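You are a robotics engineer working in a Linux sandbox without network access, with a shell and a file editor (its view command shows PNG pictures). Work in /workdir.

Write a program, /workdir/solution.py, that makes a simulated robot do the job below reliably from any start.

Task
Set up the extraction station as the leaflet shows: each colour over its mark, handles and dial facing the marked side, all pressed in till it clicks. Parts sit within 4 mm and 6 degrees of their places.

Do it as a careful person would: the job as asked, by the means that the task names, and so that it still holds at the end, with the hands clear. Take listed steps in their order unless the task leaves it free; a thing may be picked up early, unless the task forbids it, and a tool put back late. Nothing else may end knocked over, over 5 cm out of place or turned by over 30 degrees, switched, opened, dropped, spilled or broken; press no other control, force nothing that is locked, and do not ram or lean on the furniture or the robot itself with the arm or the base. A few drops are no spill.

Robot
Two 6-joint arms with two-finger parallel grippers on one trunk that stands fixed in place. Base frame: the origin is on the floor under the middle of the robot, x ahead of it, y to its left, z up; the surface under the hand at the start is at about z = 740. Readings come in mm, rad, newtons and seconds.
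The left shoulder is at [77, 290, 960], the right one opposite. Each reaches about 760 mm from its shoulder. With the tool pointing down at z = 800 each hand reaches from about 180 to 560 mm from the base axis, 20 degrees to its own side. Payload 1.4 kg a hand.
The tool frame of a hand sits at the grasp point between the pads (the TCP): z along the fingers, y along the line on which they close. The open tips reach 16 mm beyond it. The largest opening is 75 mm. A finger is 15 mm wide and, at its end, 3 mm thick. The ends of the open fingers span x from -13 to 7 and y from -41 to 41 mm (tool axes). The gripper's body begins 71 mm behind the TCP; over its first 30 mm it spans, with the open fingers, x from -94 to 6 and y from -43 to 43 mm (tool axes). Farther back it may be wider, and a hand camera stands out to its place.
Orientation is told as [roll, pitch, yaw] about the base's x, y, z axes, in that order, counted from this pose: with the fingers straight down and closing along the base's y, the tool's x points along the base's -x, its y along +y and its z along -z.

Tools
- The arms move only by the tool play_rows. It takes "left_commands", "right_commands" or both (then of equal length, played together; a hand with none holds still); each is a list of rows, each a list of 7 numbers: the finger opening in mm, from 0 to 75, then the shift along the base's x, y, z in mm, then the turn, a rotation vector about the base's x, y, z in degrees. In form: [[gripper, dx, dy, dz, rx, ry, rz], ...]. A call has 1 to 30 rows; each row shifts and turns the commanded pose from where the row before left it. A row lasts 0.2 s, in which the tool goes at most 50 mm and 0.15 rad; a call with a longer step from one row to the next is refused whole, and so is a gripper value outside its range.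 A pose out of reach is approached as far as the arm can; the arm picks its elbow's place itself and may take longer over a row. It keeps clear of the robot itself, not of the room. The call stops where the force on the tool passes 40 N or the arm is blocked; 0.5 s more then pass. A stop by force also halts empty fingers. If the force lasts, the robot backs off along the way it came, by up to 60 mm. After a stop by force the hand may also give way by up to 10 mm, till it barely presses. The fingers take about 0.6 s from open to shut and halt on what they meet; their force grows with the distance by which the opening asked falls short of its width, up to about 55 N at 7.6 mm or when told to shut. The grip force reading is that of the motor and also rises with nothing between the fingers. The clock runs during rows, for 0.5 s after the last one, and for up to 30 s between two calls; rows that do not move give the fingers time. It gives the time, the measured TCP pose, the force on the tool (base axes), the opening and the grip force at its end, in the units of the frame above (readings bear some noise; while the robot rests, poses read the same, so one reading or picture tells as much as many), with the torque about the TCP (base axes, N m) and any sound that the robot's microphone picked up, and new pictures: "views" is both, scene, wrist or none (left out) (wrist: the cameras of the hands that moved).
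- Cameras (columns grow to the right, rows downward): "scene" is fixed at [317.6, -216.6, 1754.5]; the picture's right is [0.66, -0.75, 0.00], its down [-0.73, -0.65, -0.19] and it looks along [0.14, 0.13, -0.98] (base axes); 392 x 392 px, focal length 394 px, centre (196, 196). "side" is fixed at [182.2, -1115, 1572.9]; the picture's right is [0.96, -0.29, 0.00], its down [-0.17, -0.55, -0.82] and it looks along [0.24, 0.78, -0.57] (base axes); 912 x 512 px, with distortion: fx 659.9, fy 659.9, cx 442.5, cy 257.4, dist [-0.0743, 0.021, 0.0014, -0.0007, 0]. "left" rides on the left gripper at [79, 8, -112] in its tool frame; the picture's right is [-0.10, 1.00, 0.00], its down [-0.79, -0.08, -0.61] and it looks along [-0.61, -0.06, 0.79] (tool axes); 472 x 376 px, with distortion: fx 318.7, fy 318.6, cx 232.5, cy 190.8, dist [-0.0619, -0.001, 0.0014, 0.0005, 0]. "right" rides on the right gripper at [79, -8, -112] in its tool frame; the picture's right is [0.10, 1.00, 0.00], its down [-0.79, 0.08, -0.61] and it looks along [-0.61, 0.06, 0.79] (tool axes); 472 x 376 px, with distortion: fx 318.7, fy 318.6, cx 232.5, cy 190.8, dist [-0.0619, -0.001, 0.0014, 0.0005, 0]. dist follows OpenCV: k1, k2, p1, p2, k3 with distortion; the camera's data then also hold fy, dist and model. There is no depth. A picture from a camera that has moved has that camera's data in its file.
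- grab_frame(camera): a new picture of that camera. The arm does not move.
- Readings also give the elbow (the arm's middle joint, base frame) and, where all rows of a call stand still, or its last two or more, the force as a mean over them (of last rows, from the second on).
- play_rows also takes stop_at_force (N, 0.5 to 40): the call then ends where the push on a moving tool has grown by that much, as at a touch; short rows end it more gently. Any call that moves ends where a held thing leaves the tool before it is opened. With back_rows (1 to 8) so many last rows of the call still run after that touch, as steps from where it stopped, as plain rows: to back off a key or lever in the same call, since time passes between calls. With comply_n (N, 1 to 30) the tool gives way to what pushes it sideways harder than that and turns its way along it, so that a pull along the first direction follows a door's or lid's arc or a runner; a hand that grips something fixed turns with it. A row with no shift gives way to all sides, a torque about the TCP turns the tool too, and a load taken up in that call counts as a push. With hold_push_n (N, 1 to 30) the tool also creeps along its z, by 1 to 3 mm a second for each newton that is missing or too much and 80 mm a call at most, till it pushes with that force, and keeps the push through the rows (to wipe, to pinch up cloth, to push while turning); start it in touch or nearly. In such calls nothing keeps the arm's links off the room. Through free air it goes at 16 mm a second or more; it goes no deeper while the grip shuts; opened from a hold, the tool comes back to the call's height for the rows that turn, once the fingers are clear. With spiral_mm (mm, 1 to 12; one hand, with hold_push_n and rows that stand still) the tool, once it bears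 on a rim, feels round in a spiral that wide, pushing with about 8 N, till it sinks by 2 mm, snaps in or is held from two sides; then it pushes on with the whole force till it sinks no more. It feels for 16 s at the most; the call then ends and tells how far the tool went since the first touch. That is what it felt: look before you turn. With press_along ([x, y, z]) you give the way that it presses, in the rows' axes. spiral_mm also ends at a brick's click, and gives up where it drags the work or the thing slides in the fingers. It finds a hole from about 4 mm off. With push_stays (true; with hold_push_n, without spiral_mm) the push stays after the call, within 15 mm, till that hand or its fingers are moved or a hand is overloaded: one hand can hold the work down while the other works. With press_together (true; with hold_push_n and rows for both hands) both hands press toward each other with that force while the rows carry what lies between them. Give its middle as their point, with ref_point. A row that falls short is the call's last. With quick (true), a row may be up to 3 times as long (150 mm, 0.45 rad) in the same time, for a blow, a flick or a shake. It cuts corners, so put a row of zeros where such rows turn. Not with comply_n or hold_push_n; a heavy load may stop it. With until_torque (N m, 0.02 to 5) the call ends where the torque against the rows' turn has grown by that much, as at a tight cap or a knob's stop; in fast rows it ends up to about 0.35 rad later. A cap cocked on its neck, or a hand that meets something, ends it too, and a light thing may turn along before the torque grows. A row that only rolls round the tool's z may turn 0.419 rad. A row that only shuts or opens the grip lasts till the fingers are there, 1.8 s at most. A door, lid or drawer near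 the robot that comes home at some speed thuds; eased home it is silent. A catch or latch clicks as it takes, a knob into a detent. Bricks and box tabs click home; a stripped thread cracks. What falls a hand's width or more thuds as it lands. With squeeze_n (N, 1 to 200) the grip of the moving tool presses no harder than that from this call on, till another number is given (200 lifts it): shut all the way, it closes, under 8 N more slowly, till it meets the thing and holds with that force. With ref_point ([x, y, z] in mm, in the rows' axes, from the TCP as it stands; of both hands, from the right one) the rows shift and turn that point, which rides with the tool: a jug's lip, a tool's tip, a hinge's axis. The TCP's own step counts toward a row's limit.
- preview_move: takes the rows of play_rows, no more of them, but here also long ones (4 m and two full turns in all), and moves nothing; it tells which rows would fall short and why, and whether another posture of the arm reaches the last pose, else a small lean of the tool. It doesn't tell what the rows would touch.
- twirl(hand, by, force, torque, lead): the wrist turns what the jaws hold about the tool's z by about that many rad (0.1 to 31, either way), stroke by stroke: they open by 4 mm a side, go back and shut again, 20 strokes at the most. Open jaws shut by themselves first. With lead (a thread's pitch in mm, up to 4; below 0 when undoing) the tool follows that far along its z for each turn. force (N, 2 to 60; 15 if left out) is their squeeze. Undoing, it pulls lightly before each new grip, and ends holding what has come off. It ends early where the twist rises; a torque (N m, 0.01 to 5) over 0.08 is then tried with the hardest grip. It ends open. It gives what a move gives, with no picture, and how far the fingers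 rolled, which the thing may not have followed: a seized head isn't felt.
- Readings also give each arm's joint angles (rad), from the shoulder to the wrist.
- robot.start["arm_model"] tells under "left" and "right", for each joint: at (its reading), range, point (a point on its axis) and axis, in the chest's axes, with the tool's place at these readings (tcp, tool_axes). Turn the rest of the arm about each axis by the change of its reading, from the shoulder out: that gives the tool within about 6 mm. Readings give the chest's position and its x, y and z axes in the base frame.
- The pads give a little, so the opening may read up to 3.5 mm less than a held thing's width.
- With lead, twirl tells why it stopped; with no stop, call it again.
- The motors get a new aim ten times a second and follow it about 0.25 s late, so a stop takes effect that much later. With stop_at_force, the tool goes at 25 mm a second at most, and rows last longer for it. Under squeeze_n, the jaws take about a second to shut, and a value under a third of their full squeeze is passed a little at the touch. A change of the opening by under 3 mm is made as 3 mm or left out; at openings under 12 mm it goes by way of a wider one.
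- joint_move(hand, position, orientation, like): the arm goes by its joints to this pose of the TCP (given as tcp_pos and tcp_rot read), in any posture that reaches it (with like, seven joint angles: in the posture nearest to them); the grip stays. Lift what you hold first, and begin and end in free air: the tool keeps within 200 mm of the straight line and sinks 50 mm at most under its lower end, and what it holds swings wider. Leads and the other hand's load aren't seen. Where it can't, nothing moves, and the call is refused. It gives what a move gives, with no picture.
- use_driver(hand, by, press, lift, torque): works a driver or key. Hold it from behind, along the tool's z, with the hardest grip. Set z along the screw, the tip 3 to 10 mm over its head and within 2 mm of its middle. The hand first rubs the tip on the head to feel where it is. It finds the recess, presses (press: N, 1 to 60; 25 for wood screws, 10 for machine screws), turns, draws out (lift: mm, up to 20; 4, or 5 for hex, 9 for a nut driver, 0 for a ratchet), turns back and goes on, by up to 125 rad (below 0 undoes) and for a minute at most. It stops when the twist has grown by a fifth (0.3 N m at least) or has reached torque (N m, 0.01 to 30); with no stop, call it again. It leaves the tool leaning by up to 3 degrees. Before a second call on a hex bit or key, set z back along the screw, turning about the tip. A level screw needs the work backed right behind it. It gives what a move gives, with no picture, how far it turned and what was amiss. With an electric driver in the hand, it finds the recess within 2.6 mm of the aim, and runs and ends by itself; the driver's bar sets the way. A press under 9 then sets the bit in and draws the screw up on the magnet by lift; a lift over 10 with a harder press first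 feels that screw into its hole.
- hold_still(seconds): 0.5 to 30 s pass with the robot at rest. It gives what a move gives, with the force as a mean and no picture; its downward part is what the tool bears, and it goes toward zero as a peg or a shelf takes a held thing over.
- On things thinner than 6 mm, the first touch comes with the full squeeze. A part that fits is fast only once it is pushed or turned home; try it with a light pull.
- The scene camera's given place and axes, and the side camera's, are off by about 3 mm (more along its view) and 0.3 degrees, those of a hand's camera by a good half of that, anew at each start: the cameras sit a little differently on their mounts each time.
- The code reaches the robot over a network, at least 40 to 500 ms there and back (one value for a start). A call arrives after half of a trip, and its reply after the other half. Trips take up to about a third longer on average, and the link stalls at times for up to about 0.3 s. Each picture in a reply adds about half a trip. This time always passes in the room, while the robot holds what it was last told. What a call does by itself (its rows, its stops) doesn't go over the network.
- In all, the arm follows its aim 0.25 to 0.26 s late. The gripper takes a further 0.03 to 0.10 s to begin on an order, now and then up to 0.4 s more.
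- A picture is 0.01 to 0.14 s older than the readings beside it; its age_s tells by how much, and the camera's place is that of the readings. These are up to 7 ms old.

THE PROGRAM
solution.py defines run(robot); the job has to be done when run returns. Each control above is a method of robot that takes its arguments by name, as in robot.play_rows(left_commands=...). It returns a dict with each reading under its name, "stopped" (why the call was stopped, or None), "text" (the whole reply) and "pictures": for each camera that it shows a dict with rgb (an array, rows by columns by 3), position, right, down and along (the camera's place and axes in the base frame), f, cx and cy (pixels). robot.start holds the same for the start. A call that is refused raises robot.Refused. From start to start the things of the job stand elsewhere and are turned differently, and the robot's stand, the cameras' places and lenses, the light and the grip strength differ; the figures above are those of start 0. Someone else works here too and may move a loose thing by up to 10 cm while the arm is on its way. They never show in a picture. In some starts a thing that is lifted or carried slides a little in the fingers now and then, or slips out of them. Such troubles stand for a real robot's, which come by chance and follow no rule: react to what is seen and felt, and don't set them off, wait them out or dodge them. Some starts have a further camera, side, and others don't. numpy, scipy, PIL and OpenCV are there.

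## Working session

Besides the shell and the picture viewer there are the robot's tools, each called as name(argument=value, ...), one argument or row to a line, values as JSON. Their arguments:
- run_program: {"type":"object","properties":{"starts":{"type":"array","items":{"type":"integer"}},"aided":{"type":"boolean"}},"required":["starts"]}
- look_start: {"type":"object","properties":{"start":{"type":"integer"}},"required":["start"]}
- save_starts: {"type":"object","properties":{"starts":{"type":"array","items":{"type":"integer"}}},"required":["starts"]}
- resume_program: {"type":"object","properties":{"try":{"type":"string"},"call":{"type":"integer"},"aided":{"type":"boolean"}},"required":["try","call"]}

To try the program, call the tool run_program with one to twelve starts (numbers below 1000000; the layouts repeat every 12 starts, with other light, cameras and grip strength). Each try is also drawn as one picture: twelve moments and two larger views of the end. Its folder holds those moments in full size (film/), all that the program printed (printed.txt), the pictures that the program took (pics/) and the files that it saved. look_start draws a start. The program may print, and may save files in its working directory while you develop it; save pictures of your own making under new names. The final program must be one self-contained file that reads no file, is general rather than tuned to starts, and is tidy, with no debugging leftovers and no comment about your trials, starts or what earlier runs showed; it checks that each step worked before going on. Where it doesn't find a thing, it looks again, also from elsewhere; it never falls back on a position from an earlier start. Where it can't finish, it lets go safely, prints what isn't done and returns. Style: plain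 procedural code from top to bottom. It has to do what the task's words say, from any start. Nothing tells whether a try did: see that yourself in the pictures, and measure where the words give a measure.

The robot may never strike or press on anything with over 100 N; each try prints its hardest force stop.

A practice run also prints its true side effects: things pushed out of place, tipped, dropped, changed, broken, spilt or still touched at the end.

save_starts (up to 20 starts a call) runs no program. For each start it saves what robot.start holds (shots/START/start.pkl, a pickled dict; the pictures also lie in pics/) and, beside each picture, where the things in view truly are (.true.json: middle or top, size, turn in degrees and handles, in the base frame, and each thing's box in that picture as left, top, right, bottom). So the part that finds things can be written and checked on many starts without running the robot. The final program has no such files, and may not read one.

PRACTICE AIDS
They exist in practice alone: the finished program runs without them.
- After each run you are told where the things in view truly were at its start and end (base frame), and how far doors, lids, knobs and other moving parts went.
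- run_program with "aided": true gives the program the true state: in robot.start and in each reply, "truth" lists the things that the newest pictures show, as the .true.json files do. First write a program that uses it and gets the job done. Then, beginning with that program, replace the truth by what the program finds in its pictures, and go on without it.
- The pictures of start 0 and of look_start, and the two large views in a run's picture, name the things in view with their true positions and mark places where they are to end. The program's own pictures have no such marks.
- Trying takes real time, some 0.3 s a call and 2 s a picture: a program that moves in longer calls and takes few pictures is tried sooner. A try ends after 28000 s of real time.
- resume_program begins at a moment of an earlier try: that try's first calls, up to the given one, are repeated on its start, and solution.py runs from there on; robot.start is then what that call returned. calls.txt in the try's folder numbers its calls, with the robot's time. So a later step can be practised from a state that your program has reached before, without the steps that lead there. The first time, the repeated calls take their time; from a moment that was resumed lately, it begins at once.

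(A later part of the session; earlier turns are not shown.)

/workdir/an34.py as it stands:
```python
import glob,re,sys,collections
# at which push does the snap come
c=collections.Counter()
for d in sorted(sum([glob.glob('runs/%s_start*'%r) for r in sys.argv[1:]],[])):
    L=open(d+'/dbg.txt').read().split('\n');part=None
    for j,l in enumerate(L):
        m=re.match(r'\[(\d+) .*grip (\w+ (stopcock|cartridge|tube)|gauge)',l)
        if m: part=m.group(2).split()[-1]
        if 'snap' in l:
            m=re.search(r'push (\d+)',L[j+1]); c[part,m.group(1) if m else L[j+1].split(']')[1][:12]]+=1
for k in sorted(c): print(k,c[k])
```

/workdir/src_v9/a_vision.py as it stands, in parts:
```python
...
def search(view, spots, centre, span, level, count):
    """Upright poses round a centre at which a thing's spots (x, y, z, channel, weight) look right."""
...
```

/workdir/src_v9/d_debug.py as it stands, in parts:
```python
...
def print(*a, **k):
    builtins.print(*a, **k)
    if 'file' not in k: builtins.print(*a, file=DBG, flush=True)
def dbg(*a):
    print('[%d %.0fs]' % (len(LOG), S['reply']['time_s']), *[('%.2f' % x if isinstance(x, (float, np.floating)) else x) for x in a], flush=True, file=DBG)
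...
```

run_program(
  starts=[76,63,82,83,84,85,86,87,88,89],
  aided=true,
)

```text
start 76: the program ran to its end; ended at 596 s after 344 calls; force stops 0; side effects: none; picture: runs/040_start76/film.png
truly, at the start (base frame, mm): vacuum tank middle [538.0, -139.0, 786.0], turned -92.0 degrees; collecting rack middle [374.0, -381.0, 780.0], turned -122.0 degrees; tank top middle [583.0, -374.0, 758.0], turned -78.0 degrees; red fraction tube middle [560.0, 89.0, 789.0], turned -82.0 degrees; yellow fraction tube middle [566.0, 45.0, 789.0], turned -82.0 degrees; blue fraction tube middle [554.0, 132.0, 789.0], turned -82.0 degrees; vacuum gauge middle [603.0, 95.0, 788.0], turned -82.0 degrees; red stopcock middle [474.0, 33.0, 775.0], turned -82.0 degrees; red sorbent cartridge middle [522.0, 39.0, 777.0], turned -82.0 degrees; yellow stopcock middle [462.0, 120.0, 775.0], turned -82.0 degrees; yellow sorbent cartridge middle [516.0, 83.0, 777.0], turned -82.0 degrees; blue stopcock middle [468.0, 77.0, 775.0], turned -82.0 degrees; blue sorbent cartridge middle [510.0, 127.0, 777.0], turned -82.0 degrees; knurled ring nut middle [440.0, 219.0, 765.0], turned -90.0 degrees; stator middle [430.0, 297.0, 751.0], turned -90.0 degrees; cartridge stand middle [538.0, 86.0, 753.0], turned -82.0 degrees
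truly, at the end (base frame, mm): vacuum tank middle [392.0, -122.0, 786.0], turned -162.0 degrees; collecting rack middle [400.0, -119.0, 786.0], turned -162.0 degrees; tank top middle [401.0, -120.0, 838.0], turned -162.0 degrees; red fraction tube middle [446.0, -104.0, 787.0], turned -162.0 degrees; yellow fraction tube middle [400.0, -119.0, 787.0], turned -162.0 degrees; blue fraction tube middle [354.0, -133.0, 787.0], turned -162.0 degrees; vacuum gauge middle [292.0, -154.0, 814.0], turned -161.0 degrees; red stopcock middle [445.0, -100.0, 867.0], turned -162.0 degrees; red sorbent cartridge middle [447.0, -105.0, 909.0], turned -162.0 degrees; yellow stopcock middle [400.0, -115.0, 867.0], turned -162.0 degrees; yellow sorbent cartridge middle [401.0, -120.0, 909.0], turned -161.0 degrees; blue stopcock middle [354.0, -130.0, 867.0], turned -162.0 degrees; blue sorbent cartridge middle [355.0, -134.0, 909.0], turned -161.0 degrees; knurled ring nut middle [440.0, 219.0, 765.0], turned -90.0 degrees; stator middle [430.0, 297.0, 751.0], turned -90.0 degrees; trap column middle [508.0, 270.0, 747.0], turned -90.0 degrees
The station is set up.

start 63: the program ran to its end; ended at 646 s after 320 calls; force stops 0; side effects: none; picture: runs/040_start63/film.png
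truly, at the start (base frame, mm): vacuum tank middle [528.0, -139.0, 786.0], turned -70.0 degrees; collecting rack middle [438.0, -379.0, 780.0], turned -95.0 degrees; tank top middle [628.0, -372.0, 758.0], turned -76.0 degrees; red fraction tube middle [515.0, 99.0, 789.0], turned -85.0 degrees; yellow fraction tube middle [519.0, 55.0, 789.0], turned -85.0 degrees; blue fraction tube middle [511.0, 143.0, 789.0], turned -85.0 degrees; vacuum gauge middle [559.0, 103.0, 788.0], turned -85.0 degrees; red stopcock middle [427.0, 47.0, 775.0], turned -85.0 degrees; red sorbent cartridge middle [475.0, 51.0, 777.0], turned -85.0 degrees; yellow stopcock middle [419.0, 135.0, 775.0], turned -85.0 degrees; yellow sorbent cartridge middle [471.0, 95.0, 777.0], turned -85.0 degrees; blue stopcock middle [423.0, 91.0, 775.0], turned -85.0 degrees; blue sorbent cartridge middle [467.0, 139.0, 777.0], turned -85.0 degrees; knurled ring nut middle [440.0, 219.0, 765.0], turned -90.0 degrees; stator middle [430.0, 297.0, 751.0], turned -90.0 degrees; cartridge stand middle [493.0, 97.0, 753.0], turned -85.0 degrees
truly, at the end (base frame, mm): vacuum tank middle [385.0, -93.0, 786.0], turned -157.0 degrees; collecting rack middle [392.0, -90.0, 786.0], turned -157.0 degrees; tank top middle [394.0, -90.0, 838.0], turned -157.0 degrees; red fraction tube middle [436.0, -71.0, 787.0], turned -158.0 degrees; yellow fraction tube middle [391.0, -90.0, 787.0], turned -157.0 degrees; blue fraction tube middle [348.0, -108.0, 787.0], turned -154.0 degrees; vacuum gauge middle [289.0, -134.0, 814.0], turned -157.0 degrees; red stopcock middle [437.0, -68.0, 867.0], turned -158.0 degrees; red sorbent cartridge middle [439.0, -72.0, 909.0], turned -157.0 degrees; yellow stopcock middle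 [393.0, -86.0, 867.0], turned -156.0 degrees; yellow sorbent cartridge middle [394.0, -90.0, 909.0], turned -154.0 degrees; blue stopcock middle [348.0, -105.0, 867.0], turned -155.0 degrees; blue sorbent cartridge middle [350.0, -109.0, 909.0], turned -157.0 degrees; knurled ring nut middle [440.0, 219.0, 765.0], turned -90.0 degrees; stator middle [430.0, 297.0, 751.0], turned -90.0 degrees; cartridge stand middle [492.0, 103.0, 753.0], turned -86.0 degrees
The station is set up.

start 82: the program ran to its end; ended at 567 s after 299 calls; force stops 0; side effects: none; picture: runs/040_start82/film.png
truly, at the start (base frame, mm): vacuum tank middle [548.0, -126.0, 786.0], turned -75.0 degrees; collecting rack middle [417.0, -358.0, 780.0], turned -57.0 degrees; tank top middle [612.0, -374.0, 758.0], turned -91.0 degrees; red fraction tube middle [541.0, 93.0, 789.0], turned -87.0 degrees; yellow fraction tube middle [543.0, 49.0, 789.0], turned -87.0 degrees; blue fraction tube middle [539.0, 136.0, 789.0], turned -87.0 degrees; vacuum gauge middle [585.0, 94.0, 788.0], turned -87.0 degrees; red stopcock middle [451.0, 45.0, 775.0], turned -87.0 degrees; red sorbent cartridge middle [499.0, 47.0, 777.0], turned -87.0 degrees; yellow stopcock middle [447.0, 132.0, 775.0], turned -87.0 degrees; yellow sorbent cartridge middle [497.0, 91.0, 777.0], turned -87.0 degrees; blue stopcock middle [449.0, 88.0, 775.0], turned -87.0 degrees; blue sorbent cartridge middle [495.0, 135.0, 777.0], turned -87.0 degrees; knurled ring nut middle [490.0, 219.0, 765.0], turned -90.0 degrees; cartridge stand middle [519.0, 92.0, 753.0], turned -87.0 degrees; stator middle [480.0, 297.0, 751.0], turned -90.0 degrees
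truly, at the end (base frame, mm): vacuum tank middle [389.0, -92.0, 786.0], turned -159.0 degrees; collecting rack middle [396.0, -91.0, 786.0], turned -159.0 degrees; tank top middle [398.0, -90.0, 838.0], turned -159.0 degrees; red fraction tube middle [440.0, -74.0, 787.0], turned -160.0 degrees; yellow fraction tube middle [396.0, -91.0, 787.0], turned -160.0 degrees; blue fraction tube middle [352.0, -108.0, 787.0], turned -161.0 degrees; vacuum gauge middle [291.0, -130.0, 814.0], turned -160.0 degrees; red stopcock middle [441.0, -68.0, 867.0], turned -159.0 degrees; red sorbent cartridge middle [443.0, -72.0, 909.0], turned -158.0 degrees; yellow stopcock middle [396.0, -85.0, 867.0], turned -159.0 degrees; yellow sorbent cartridge middle [398.0, -90.0, 909.0], turned -160.0 degrees; blue stopcock middle [352.0, -103.0, 867.0], turned -159.0 degrees; blue sorbent cartridge middle [353.0, -107.0, 909.0], turned -159.0 degrees; knurled ring nut middle [490.0, 219.0, 765.0], turned -90.0 degrees; stator middle [480.0, 297.0, 751.0], turned -90.0 degrees; cartridge stand middle [519.0, 93.0, 753.0], turned -88.0 degrees
The station is set up.

start 83: the program ran to its end; ended at 495 s after 302 calls; force stops 0; side effects: none; picture: runs/040_start83/film.png
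truly, at the start (base frame, mm): vacuum tank middle [532.0, -132.0, 786.0], turned -71.0 degrees; collecting rack middle [364.0, -269.0, 780.0], turned -106.0 degrees; tank top middle [572.0, -376.0, 758.0], turned -91.0 degrees; red fraction tube middle [532.0, 96.0, 789.0], turned -89.0 degrees; yellow fraction tube middle [533.0, 52.0, 789.0], turned -89.0 degrees; blue fraction tube middle [531.0, 140.0, 789.0], turned -89.0 degrees; vacuum gauge middle [576.0, 97.0, 788.0], turned -89.0 degrees; red stopcock middle [440.0, 50.0, 775.0], turned -89.0 degrees; red sorbent cartridge middle [489.0, 51.0, 777.0], turned -89.0 degrees; yellow stopcock middle [438.0, 138.0, 775.0], turned -89.0 degrees; yellow sorbent cartridge middle [488.0, 95.0, 777.0], turned -89.0 degrees; blue stopcock middle [439.0, 94.0, 775.0], turned -89.0 degrees; blue sorbent cartridge middle [487.0, 139.0, 777.0], turned -89.0 degrees; knurled ring nut middle [440.0, 219.0, 765.0], turned -90.0 degrees; stator middle [430.0, 297.0, 751.0], turned -90.0 degrees; cartridge stand middle [510.0, 95.0, 753.0], turned -89.0 degrees
truly, at the end (base frame, mm): vacuum tank middle [393.0, -92.0, 786.0], turned -160.0 degrees; collecting rack middle [400.0, -91.0, 786.0], turned -160.0 degrees; tank top middle [402.0, -90.0, 838.0], turned -160.0 degrees; red fraction tube middle [445.0, -74.0, 787.0], turned -159.0 degrees; yellow fraction tube middle [400.0, -91.0, 787.0], turned -162.0 degrees; blue fraction tube middle [355.0, -108.0, 787.0], turned -162.0 degrees; vacuum gauge middle [295.0, -128.0, 814.0], turned -161.0 degrees; red stopcock middle [446.0, -69.0, 867.0], turned -159.0 degrees; red sorbent cartridge middle [448.0, -73.0, 909.0], turned -160.0 degrees; yellow stopcock middle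 [401.0, -86.0, 867.0], turned -159.0 degrees; yellow sorbent cartridge middle [402.0, -90.0, 909.0], turned -161.0 degrees; blue stopcock middle [356.0, -102.0, 867.0], turned -159.0 degrees; blue sorbent cartridge middle [357.0, -106.0, 909.0], turned -160.0 degrees; knurled ring nut middle [440.0, 219.0, 765.0], turned -90.0 degrees; cartridge stand middle [509.0, 99.0, 753.0], turned -90.0 degrees; trap column middle [508.0, 270.0, 747.0], turned -90.0 degrees
The station is set up.

start 84: the program ran to its end; ended at 497 s after 306 calls; force stops 0; side effects: none; picture: runs/040_start84/film.png
truly, at the start (base frame, mm): vacuum tank middle [514.0, -146.0, 786.0], turned -114.0 degrees; collecting rack middle [426.0, -401.0, 780.0], turned -84.0 degrees; tank top middle [576.0, -376.0, 758.0], turned -93.0 degrees; red fraction tube middle [546.0, 90.0, 789.0], turned -96.0 degrees; yellow fraction tube middle [541.0, 46.0, 789.0], turned -96.0 degrees; blue fraction tube middle [551.0, 133.0, 789.0], turned -96.0 degrees; vacuum gauge middle [589.0, 85.0, 788.0], turned -96.0 degrees; red stopcock middle [449.0, 56.0, 775.0], turned -96.0 degrees; red sorbent cartridge middle [497.0, 51.0, 777.0], turned -96.0 degrees; yellow stopcock middle [459.0, 144.0, 775.0], turned -96.0 degrees; yellow sorbent cartridge middle [502.0, 95.0, 777.0], turned -96.0 degrees; blue stopcock middle [454.0, 100.0, 775.0], turned -96.0 degrees; blue sorbent cartridge middle [507.0, 138.0, 777.0], turned -96.0 degrees; knurled ring nut middle [440.0, 219.0, 765.0], turned -90.0 degrees; stator middle [430.0, 297.0, 751.0], turned -90.0 degrees; cartridge stand middle [524.0, 92.0, 753.0], turned -96.0 degrees
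truly, at the end (base frame, mm): vacuum tank middle [388.0, -94.0, 786.0], turned -155.0 degrees; collecting rack middle [395.0, -92.0, 786.0], turned -155.0 degrees; tank top middle [397.0, -91.0, 838.0], turned -155.0 degrees; red fraction tube middle [438.0, -72.0, 787.0], turned -157.0 degrees; yellow fraction tube middle [396.0, -92.0, 787.0], turned -155.0 degrees; blue fraction tube middle [352.0, -112.0, 787.0], turned -155.0 degrees; vacuum gauge middle [293.0, -138.0, 814.0], turned -156.0 degrees; red stopcock middle [438.0, -66.0, 867.0], turned -155.0 degrees; red sorbent cartridge middle [440.0, -71.0, 909.0], turned -154.0 degrees; yellow stopcock middle [395.0, -87.0, 867.0], turned -155.0 degrees; yellow sorbent cartridge middle [397.0, -91.0, 909.0], turned -155.0 degrees; blue stopcock middle [351.0, -107.0, 867.0], turned -154.0 degrees; blue sorbent cartridge middle [353.0, -111.0, 909.0], turned -157.0 degrees; knurled ring nut middle [440.0, 219.0, 765.0], turned -90.0 degrees; stator middle [430.0, 297.0, 751.0], turned -90.0 degrees; trap column middle [508.0, 270.0, 747.0], turned -90.0 degrees
The station is set up.

start 85: the program ran to its end; ended at 633 s after 323 calls; force stops 0; side effects: none; picture: runs/040_start85/film.png
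truly, at the start (base frame, mm): vacuum tank middle [544.0, -114.0, 786.0], turned -80.0 degrees; collecting rack middle [384.0, -359.0, 780.0], turned -78.0 degrees; tank top middle [678.0, -353.0, 758.0], turned -80.0 degrees; red fraction tube middle [486.0, 99.0, 789.0], turned -92.0 degrees; yellow fraction tube middle [484.0, 55.0, 789.0], turned -92.0 degrees; blue fraction tube middle [487.0, 143.0, 789.0], turned -92.0 degrees; vacuum gauge middle [529.0, 97.0, 788.0], turned -92.0 degrees; red stopcock middle [391.0, 58.0, 775.0], turned -92.0 degrees; red sorbent cartridge middle [440.0, 56.0, 777.0], turned -92.0 degrees; yellow stopcock middle [395.0, 146.0, 775.0], turned -92.0 degrees; yellow sorbent cartridge middle [442.0, 100.0, 777.0], turned -92.0 degrees; blue stopcock middle [393.0, 102.0, 775.0], turned -92.0 degrees; blue sorbent cartridge middle [443.0, 144.0, 777.0], turned -92.0 degrees; knurled ring nut middle [440.0, 219.0, 765.0], turned -90.0 degrees; cartridge stand middle [464.0, 99.0, 753.0], turned -92.0 degrees; stator middle [430.0, 297.0, 751.0], turned -90.0 degrees
truly, at the end (base frame, mm): vacuum tank middle [390.0, -104.0, 786.0], turned -161.0 degrees; collecting rack middle [397.0, -103.0, 786.0], turned -161.0 degrees; tank top middle [400.0, -101.0, 838.0], turned -161.0 degrees; red fraction tube middle [443.0, -87.0, 787.0], turned -160.0 degrees; yellow fraction tube middle [397.0, -103.0, 787.0], turned -161.0 degrees; blue fraction tube middle [352.0, -119.0, 787.0], turned -161.0 degrees; vacuum gauge middle [292.0, -138.0, 814.0], turned -161.0 degrees; red stopcock middle [443.0, -81.0, 867.0], turned -160.0 degrees; red sorbent cartridge middle [445.0, -86.0, 909.0], turned -163.0 degrees; yellow stopcock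 middle [398.0, -97.0, 867.0], turned -162.0 degrees; yellow sorbent cartridge middle [400.0, -101.0, 909.0], turned -164.0 degrees; blue stopcock middle [353.0, -113.0, 867.0], turned -160.0 degrees; blue sorbent cartridge middle [354.0, -117.0, 909.0], turned -161.0 degrees; knurled ring nut middle [440.0, 219.0, 765.0], turned -90.0 degrees; cartridge stand middle [463.0, 101.0, 753.0], turned -93.0 degrees; trap column middle [508.0, 270.0, 747.0], turned -90.0 degrees
The station is set up.

start 86: the program ran to its end; ended at 675 s after 319 calls; force stops 0; side effects: none; picture: runs/040_start86/film.png
truly, at the start (base frame, mm): vacuum tank middle [593.0, -121.0, 786.0], turned -111.0 degrees; collecting rack middle [462.0, -369.0, 780.0], turned -65.0 degrees; tank top middle [674.0, -367.0, 758.0], turned -90.0 degrees; red fraction tube middle [495.0, 103.0, 789.0], turned -84.0 degrees; yellow fraction tube middle [500.0, 59.0, 789.0], turned -84.0 degrees; blue fraction tube middle [491.0, 147.0, 789.0], turned -84.0 degrees; vacuum gauge middle [539.0, 107.0, 788.0], turned -84.0 degrees; red stopcock middle [408.0, 50.0, 775.0], turned -84.0 degrees; red sorbent cartridge middle [456.0, 55.0, 777.0], turned -84.0 degrees; yellow stopcock middle [399.0, 137.0, 775.0], turned -84.0 degrees; yellow sorbent cartridge middle [451.0, 98.0, 777.0], turned -84.0 degrees; blue stopcock middle [403.0, 93.0, 775.0], turned -84.0 degrees; blue sorbent cartridge middle [447.0, 142.0, 777.0], turned -84.0 degrees; cartridge stand middle [473.0, 101.0, 753.0], turned -84.0 degrees; stator middle [480.0, 297.0, 751.0], turned -90.0 degrees; stator ring middle [538.0, 635.0, 753.0], turned -90.0 degrees
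truly, at the end (base frame, mm): vacuum tank middle [390.0, -99.0, 786.0], turned -160.0 degrees; collecting rack middle [399.0, -97.0, 786.0], turned -160.0 degrees; tank top middle [399.0, -96.0, 838.0], turned -160.0 degrees; red fraction tube middle [444.0, -80.0, 787.0], turned -159.0 degrees; yellow fraction tube middle [399.0, -97.0, 787.0], turned -159.0 degrees; blue fraction tube middle [354.0, -114.0, 787.0], turned -161.0 degrees; vacuum gauge middle [292.0, -135.0, 814.0], turned -160.0 degrees; red stopcock middle [443.0, -76.0, 867.0], turned -160.0 degrees; red sorbent cartridge middle [444.0, -80.0, 909.0], turned -159.0 degrees; yellow stopcock middle [398.0, -92.0, 867.0], turned -159.0 degrees; yellow sorbent cartridge middle [399.0, -96.0, 909.0], turned -161.0 degrees; blue stopcock middle [353.0, -109.0, 867.0], turned -160.0 degrees; blue sorbent cartridge middle [354.0, -113.0, 909.0], turned -160.0 degrees; knurled ring nut middle [490.0, 219.0, 765.0], turned -90.0 degrees; cartridge stand middle [473.0, 102.0, 753.0], turned -85.0 degrees; stator middle [480.0, 297.0, 751.0], turned -90.0 degrees
The station is set up.

start 87: the program ran to its end; ended at 505 s after 307 calls; force stops 0; side effects: none; picture: runs/040_start87/film.png
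truly, at the start (base frame, mm): vacuum tank middle [528.0, -139.0, 786.0], turned -70.0 degrees; collecting rack middle [438.0, -379.0, 780.0], turned -95.0 degrees; tank top middle [628.0, -372.0, 758.0], turned -76.0 degrees; red fraction tube middle [515.0, 99.0, 789.0], turned -85.0 degrees; yellow fraction tube middle [519.0, 55.0, 789.0], turned -85.0 degrees; blue fraction tube middle [511.0, 143.0, 789.0], turned -85.0 degrees; vacuum gauge middle [559.0, 103.0, 788.0], turned -85.0 degrees; red stopcock middle [427.0, 47.0, 775.0], turned -85.0 degrees; red sorbent cartridge middle [475.0, 51.0, 777.0], turned -85.0 degrees; yellow stopcock middle [419.0, 135.0, 775.0], turned -85.0 degrees; yellow sorbent cartridge middle [471.0, 95.0, 777.0], turned -85.0 degrees; blue stopcock middle [423.0, 91.0, 775.0], turned -85.0 degrees; blue sorbent cartridge middle [467.0, 139.0, 777.0], turned -85.0 degrees; stator middle [430.0, 297.0, 751.0], turned -90.0 degrees; cartridge stand middle [493.0, 97.0, 753.0], turned -85.0 degrees; stator ring middle [488.0, 635.0, 753.0], turned -90.0 degrees
truly, at the end (base frame, mm): vacuum tank middle [385.0, -91.0, 786.0], turned -158.0 degrees; collecting rack middle [392.0, -89.0, 786.0], turned -158.0 degrees; tank top middle [394.0, -88.0, 838.0], turned -158.0 degrees; red fraction tube middle [436.0, -71.0, 787.0], turned -157.0 degrees; yellow fraction tube middle [392.0, -89.0, 787.0], turned -157.0 degrees; blue fraction tube middle [348.0, -108.0, 787.0], turned -158.0 degrees; vacuum gauge middle [289.0, -131.0, 814.0], turned -158.0 degrees; red stopcock middle [437.0, -65.0, 867.0], turned -158.0 degrees; red sorbent cartridge middle [439.0, -70.0, 909.0], turned -158.0 degrees; yellow stopcock middle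 [392.0, -84.0, 867.0], turned -157.0 degrees; yellow sorbent cartridge middle [394.0, -88.0, 909.0], turned -158.0 degrees; blue stopcock middle [348.0, -102.0, 867.0], turned -157.0 degrees; blue sorbent cartridge middle [350.0, -106.0, 909.0], turned -158.0 degrees; knurled ring nut middle [440.0, 219.0, 765.0], turned -90.0 degrees; cartridge stand middle [493.0, 98.0, 753.0], turned -85.0 degrees; trap column middle [508.0, 270.0, 747.0], turned -90.0 degrees
The station is set up.

start 88: the program ran to its end; ended at 616 s after 333 calls; force stops 0; side effects: none; picture: runs/040_start88/film.png
truly, at the start (base frame, mm): vacuum tank middle [538.0, -139.0, 786.0], turned -92.0 degrees; collecting rack middle [374.0, -381.0, 780.0], turned -122.0 degrees; tank top middle [583.0, -374.0, 758.0], turned -78.0 degrees; red fraction tube middle [560.0, 89.0, 789.0], turned -82.0 degrees; yellow fraction tube middle [566.0, 45.0, 789.0], turned -82.0 degrees; blue fraction tube middle [554.0, 132.0, 789.0], turned -82.0 degrees; vacuum gauge middle [603.0, 95.0, 788.0], turned -82.0 degrees; red stopcock middle [474.0, 33.0, 775.0], turned -82.0 degrees; red sorbent cartridge middle [522.0, 39.0, 777.0], turned -82.0 degrees; yellow stopcock middle [462.0, 120.0, 775.0], turned -82.0 degrees; yellow sorbent cartridge middle [516.0, 83.0, 777.0], turned -82.0 degrees; blue stopcock middle [468.0, 77.0, 775.0], turned -82.0 degrees; blue sorbent cartridge middle [510.0, 127.0, 777.0], turned -82.0 degrees; stator middle [430.0, 297.0, 751.0], turned -90.0 degrees; stator ring middle [488.0, 635.0, 753.0], turned -90.0 degrees; knurled ring nut middle [440.0, 219.0, 765.0], turned -90.0 degrees
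truly, at the end (base frame, mm): vacuum tank middle [389.0, -122.0, 786.0], turned -161.0 degrees; collecting rack middle [398.0, -121.0, 786.0], turned -161.0 degrees; tank top middle [399.0, -120.0, 838.0], turned -161.0 degrees; red fraction tube middle [443.0, -105.0, 787.0], turned -160.0 degrees; yellow fraction tube middle [398.0, -121.0, 787.0], turned -162.0 degrees; blue fraction tube middle [352.0, -136.0, 787.0], turned -161.0 degrees; vacuum gauge middle [291.0, -156.0, 814.0], turned -162.0 degrees; red stopcock middle [443.0, -100.0, 867.0], turned -159.0 degrees; red sorbent cartridge middle [444.0, -104.0, 909.0], turned -163.0 degrees; yellow stopcock middle [397.0, -116.0, 867.0], turned -161.0 degrees; yellow sorbent cartridge middle [399.0, -120.0, 909.0], turned -159.0 degrees; blue stopcock middle [352.0, -131.0, 867.0], turned -161.0 degrees; blue sorbent cartridge middle [353.0, -136.0, 909.0], turned -162.0 degrees; knurled ring nut middle [440.0, 219.0, 765.0], turned -90.0 degrees; stator middle [430.0, 297.0, 751.0], turned -90.0 degrees; trap column middle [508.0, 270.0, 747.0], turned -90.0 degrees
The station is set up.

start 89: the program ran to its end; ended at 535 s after 309 calls; force stops 0; side effects: none; picture: runs/040_start89/film.png
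truly, at the start (base frame, mm): vacuum tank middle [571.0, -95.0, 786.0], turned -110.0 degrees; collecting rack middle [385.0, -264.0, 780.0], turned -64.0 degrees; tank top middle [606.0, -342.0, 758.0], turned -86.0 degrees; red fraction tube middle [478.0, 137.0, 789.0], turned -88.0 degrees; yellow fraction tube middle [480.0, 93.0, 789.0], turned -88.0 degrees; blue fraction tube middle [477.0, 181.0, 789.0], turned -88.0 degrees; vacuum gauge middle [522.0, 138.0, 788.0], turned -88.0 degrees; red stopcock middle [387.0, 91.0, 775.0], turned -88.0 degrees; red sorbent cartridge middle [436.0, 92.0, 777.0], turned -88.0 degrees; yellow stopcock middle [385.0, 179.0, 775.0], turned -88.0 degrees; yellow sorbent cartridge middle [434.0, 136.0, 777.0], turned -88.0 degrees; blue stopcock middle [386.0, 135.0, 775.0], turned -88.0 degrees; blue sorbent cartridge middle [433.0, 180.0, 777.0], turned -88.0 degrees; knurled ring nut middle [440.0, 269.0, 765.0], turned -90.0 degrees; stator middle [430.0, 347.0, 751.0], turned -90.0 degrees; cartridge stand middle [456.0, 137.0, 753.0], turned -88.0 degrees
truly, at the end (base frame, mm): vacuum tank middle [389.0, -85.0, 786.0], turned -161.0 degrees; collecting rack middle [396.0, -84.0, 786.0], turned -161.0 degrees; tank top middle [399.0, -83.0, 838.0], turned -161.0 degrees; red fraction tube middle [442.0, -68.0, 787.0], turned -166.0 degrees; yellow fraction tube middle [396.0, -84.0, 787.0], turned -161.0 degrees; blue fraction tube middle [351.0, -100.0, 787.0], turned -162.0 degrees; vacuum gauge middle [291.0, -119.0, 814.0], turned -161.0 degrees; red stopcock middle [442.0, -63.0, 867.0], turned -162.0 degrees; red sorbent cartridge middle [444.0, -67.0, 909.0], turned -160.0 degrees; yellow stopcock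 middle [397.0, -78.0, 867.0], turned -160.0 degrees; yellow sorbent cartridge middle [399.0, -83.0, 909.0], turned -160.0 degrees; blue stopcock middle [352.0, -94.0, 867.0], turned -160.0 degrees; blue sorbent cartridge middle [353.0, -98.0, 909.0], turned -162.0 degrees; knurled ring nut middle [440.0, 269.0, 765.0], turned -90.0 degrees; cartridge stand middle [456.0, 140.0, 753.0], turned -89.0 degrees; trap column middle [508.0, 320.0, 747.0], turned -90.0 degrees
The station is set up.
```

```bash
cd /workdir; for d in runs/040_*; do echo "== $d  missed $(grep -c MISSED $d/dbg.txt)"; grep -B1 -A1 "eased" $d/dbg.txt | grep -E "entry|eased|MISSED" | cut -c1-140; grep -E "Trouble|SLIP|LOST|no tank|no stand" $d/dbg.txt | cut -c1-120; done; python3 an34.py 040
```

```text
== runs/040_start63  missed 1
[121 342s]   entry 0 [ 0.8 -1.4  5.6 -0.1 -0.2  0. ] [([349.0, -105.0, 873.0], -156.0, 1)]
[122 343s]   eased [-0.7  0.  -0.1  0.6  0.3 -0.1] [([347.0, -104.0, 868.0], -156.0, 1)]
[158 438s]   eased [-0.7 -0.3 -0.3  0.7  0.1 -0.6] [([436.0, -66.0, 867.0], -158.0, 2)]
== runs/040_start76  missed 2
[119 294s]   entry 0 [-0.5 -1.3  7.6 -0.4 -0.2 -0.1] [([353.0, -131.0, 874.0], -162.0, 1)]
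[120 295s]   eased [-0.8 -0.7  6.8 -0.2 -0.  -0. ] [([353.0, -131.0, 874.0], -162.0, 1)]
[120 295s]   MISSED blue stopcock
[161 388s]   entry 0 [-0.3 -1.7  6.4 -0.1 -0.4 -0.1] [([444.0, -102.0, 874.0], -163.0, 1)]
[162 390s]   eased [-0.7 -0.7  5.2  0.1 -0.2  0.1] [([444.0, -102.0, 873.0], -162.0, 1)]
[162 390s]   MISSED red stopcock
[239 574s]   entry 0 [-0.6  0.3  7.   0.1 -0.2  0.1] [([293.0, -156.0, 820.0], -161.0, 1)]
[240 575s]   eased [-1.   2.5  1.9  0.4  0.2 -0.1] [([293.0, -154.0, 815.0], -161.0, 1)]
== runs/040_start82  missed 0
== runs/040_start83  missed 0
== runs/040_start84  missed 0
== runs/040_start85  missed 0
== runs/040_start86  missed 0
== runs/040_start87  missed 0
[117 268s]   entry 0 [ 0.9 -0.7  6.1 -0.1 -0.5 -0.5] [([348.0, -101.0, 873.0], -157.0, 2)]
[118 269s]   eased [-0.1 -0.2  0.4  0.5  0.  -0.7] [([347.0, -101.0, 868.0], -157.0, 1)]
== runs/040_start88  missed 1
[121 321s]   entry 0 [-0.2 -1.1  5.9 -0.  -0.   0. ] [([352.0, -132.0, 873.0], -161.0, 2)]
[122 322s]   eased [-1.6  0.7  0.   0.6  0.6  0.1] [([350.0, -130.0, 868.0], -161.0, 2)]
[230 595s]   entry 0 [ 0.5  0.7  6.6  0.1  0.  -0.2] [([292.0, -156.0, 819.0], -161.0, 1)]
[231 596s]   eased [-0.7  1.2  1.8  0.5  0.4 -0.2] [([291.0, -156.0, 815.0], -162.0, 1)]
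== runs/040_start89  missed 0
('cartridge', '10') 18
('cartridge', '13') 7
('cartridge', '16') 5
('gauge', '10') 1
('gauge', '13') 5
('gauge', '16') 4
('stopcock', '   eased [-0') 1
('stopcock', '13') 27
('stopcock', '16') 2
```

```bash
cd /workdir; python3 - <<'EOF'
import glob,re,numpy as np
rows=[]
for d in sorted(glob.glob('runs/0[234]*_start*')):
    if not re.search(r'/0(29|30|31|35|40)_',d): continue
    L=open(d+'/dbg.txt').read().split('\n');part=None;k=0
    for l in L:
        m=re.match(r'\[(\d+) .*grip (\w+ (stopcock|cartridge|tube)|gauge)',l)
        if m: part=m.group(2)
        m=re.search(r'entry (\d+) \[',l)
        if m: k=int(m.group(1))
        m=re.search(r'faced (\S+) \[\(\[[^\]]*\], (\S+), \d+\)\] \[\(\[[^\]]*\], (\S+), ',l)
        if m: rows.append((d[5:],part,k,float(m.group(1)),float(m.group(2))-float(m.group(3))))
a=np.array([r[3:] for r in rows]);print(len(a),'seen |yaw| pct',np.percentile(abs(a[:,0]),[50,90,99,100]),'true',np.percentile(abs(a[:,1]),[50,90,99,100]))
for r in rows:
    if abs(r[4])>3 or abs(r[3])>3: print(r)
EOF
sed -n '/^\[155 /,/^\[161 /p' runs/040_start63/dbg.txt | cut -c1-170
```

```text
186 seen |yaw| pct [0.31   0.98   2.1885 4.15  ] true [0.  1.  2.3 5. ]
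('031_start64', 'red stopcock', 0, 3.54, -4.0)
('040_start82', 'blue stopcock', 0, 4.15, -5.0)
[155 432s] settle left [-1.6 -0.9  0.1  0.   0.2 -0.1] bias [ 0.8  0.3  2.2  0.  -0.1  0.1]
[156 436s] settle left [ 1.  -1.8  0.7 -0.2 -0.4 -0.2] bias [ 1.5 -1.   2.7 -0.1 -0.4 -0.1]
[157 437s]   entry 0 [ 1.  -1.3  5.9 -0.1 -0.4 -0.6] [([437.0, -68.0, 873.0], -158.0, 1)]
[158 438s]    ! None ['heard: snap']
[158 438s]   eased [-0.7 -0.3 -0.3  0.7  0.1 -0.6] [([436.0, -66.0, 867.0], -158.0, 2)]
[161 443s]   see #64 top [391.8 -95.  828.6] rpy [   0.1   -0.1 -159. ] 0.87 274
```

```bash
cd /workdir; python3 build.py e_steps.py final; cp -r src src_v10; cp solution.py final_v10.py; grep -n -i "dbg\|truth\|pickle\|open(" solution.py; diff final_v9.py final_v10.py
```

```text
1382 lines
1245a1246
>     Where it catches on the hole's lip, a light push with no side force lets it slide in.
1258c1259,1262
<         if off[2] < 5 or off[2] < part['proud'] and norm(off[:2]) < 2.2:
---
>         if part['kind'] in FACING and off[2] > 4.5 and norm(off[:2]) < 2.2:
>             play('left', bearing('left', raised(entry, min(off[2], 6)), -2.5 * Z, part['held'][:3, 3]))
>             off = twist(entry, pose('left'))
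>         if S['snapped'] or off[2] < 5 or off[2] < part['proud'] and norm(off[:2]) < 2.2:
1261c1265
<             elif clicks and part['kind'] in FACING:
---
>             elif clicks and part['kind'] in FACING and not S['snapped']:
```

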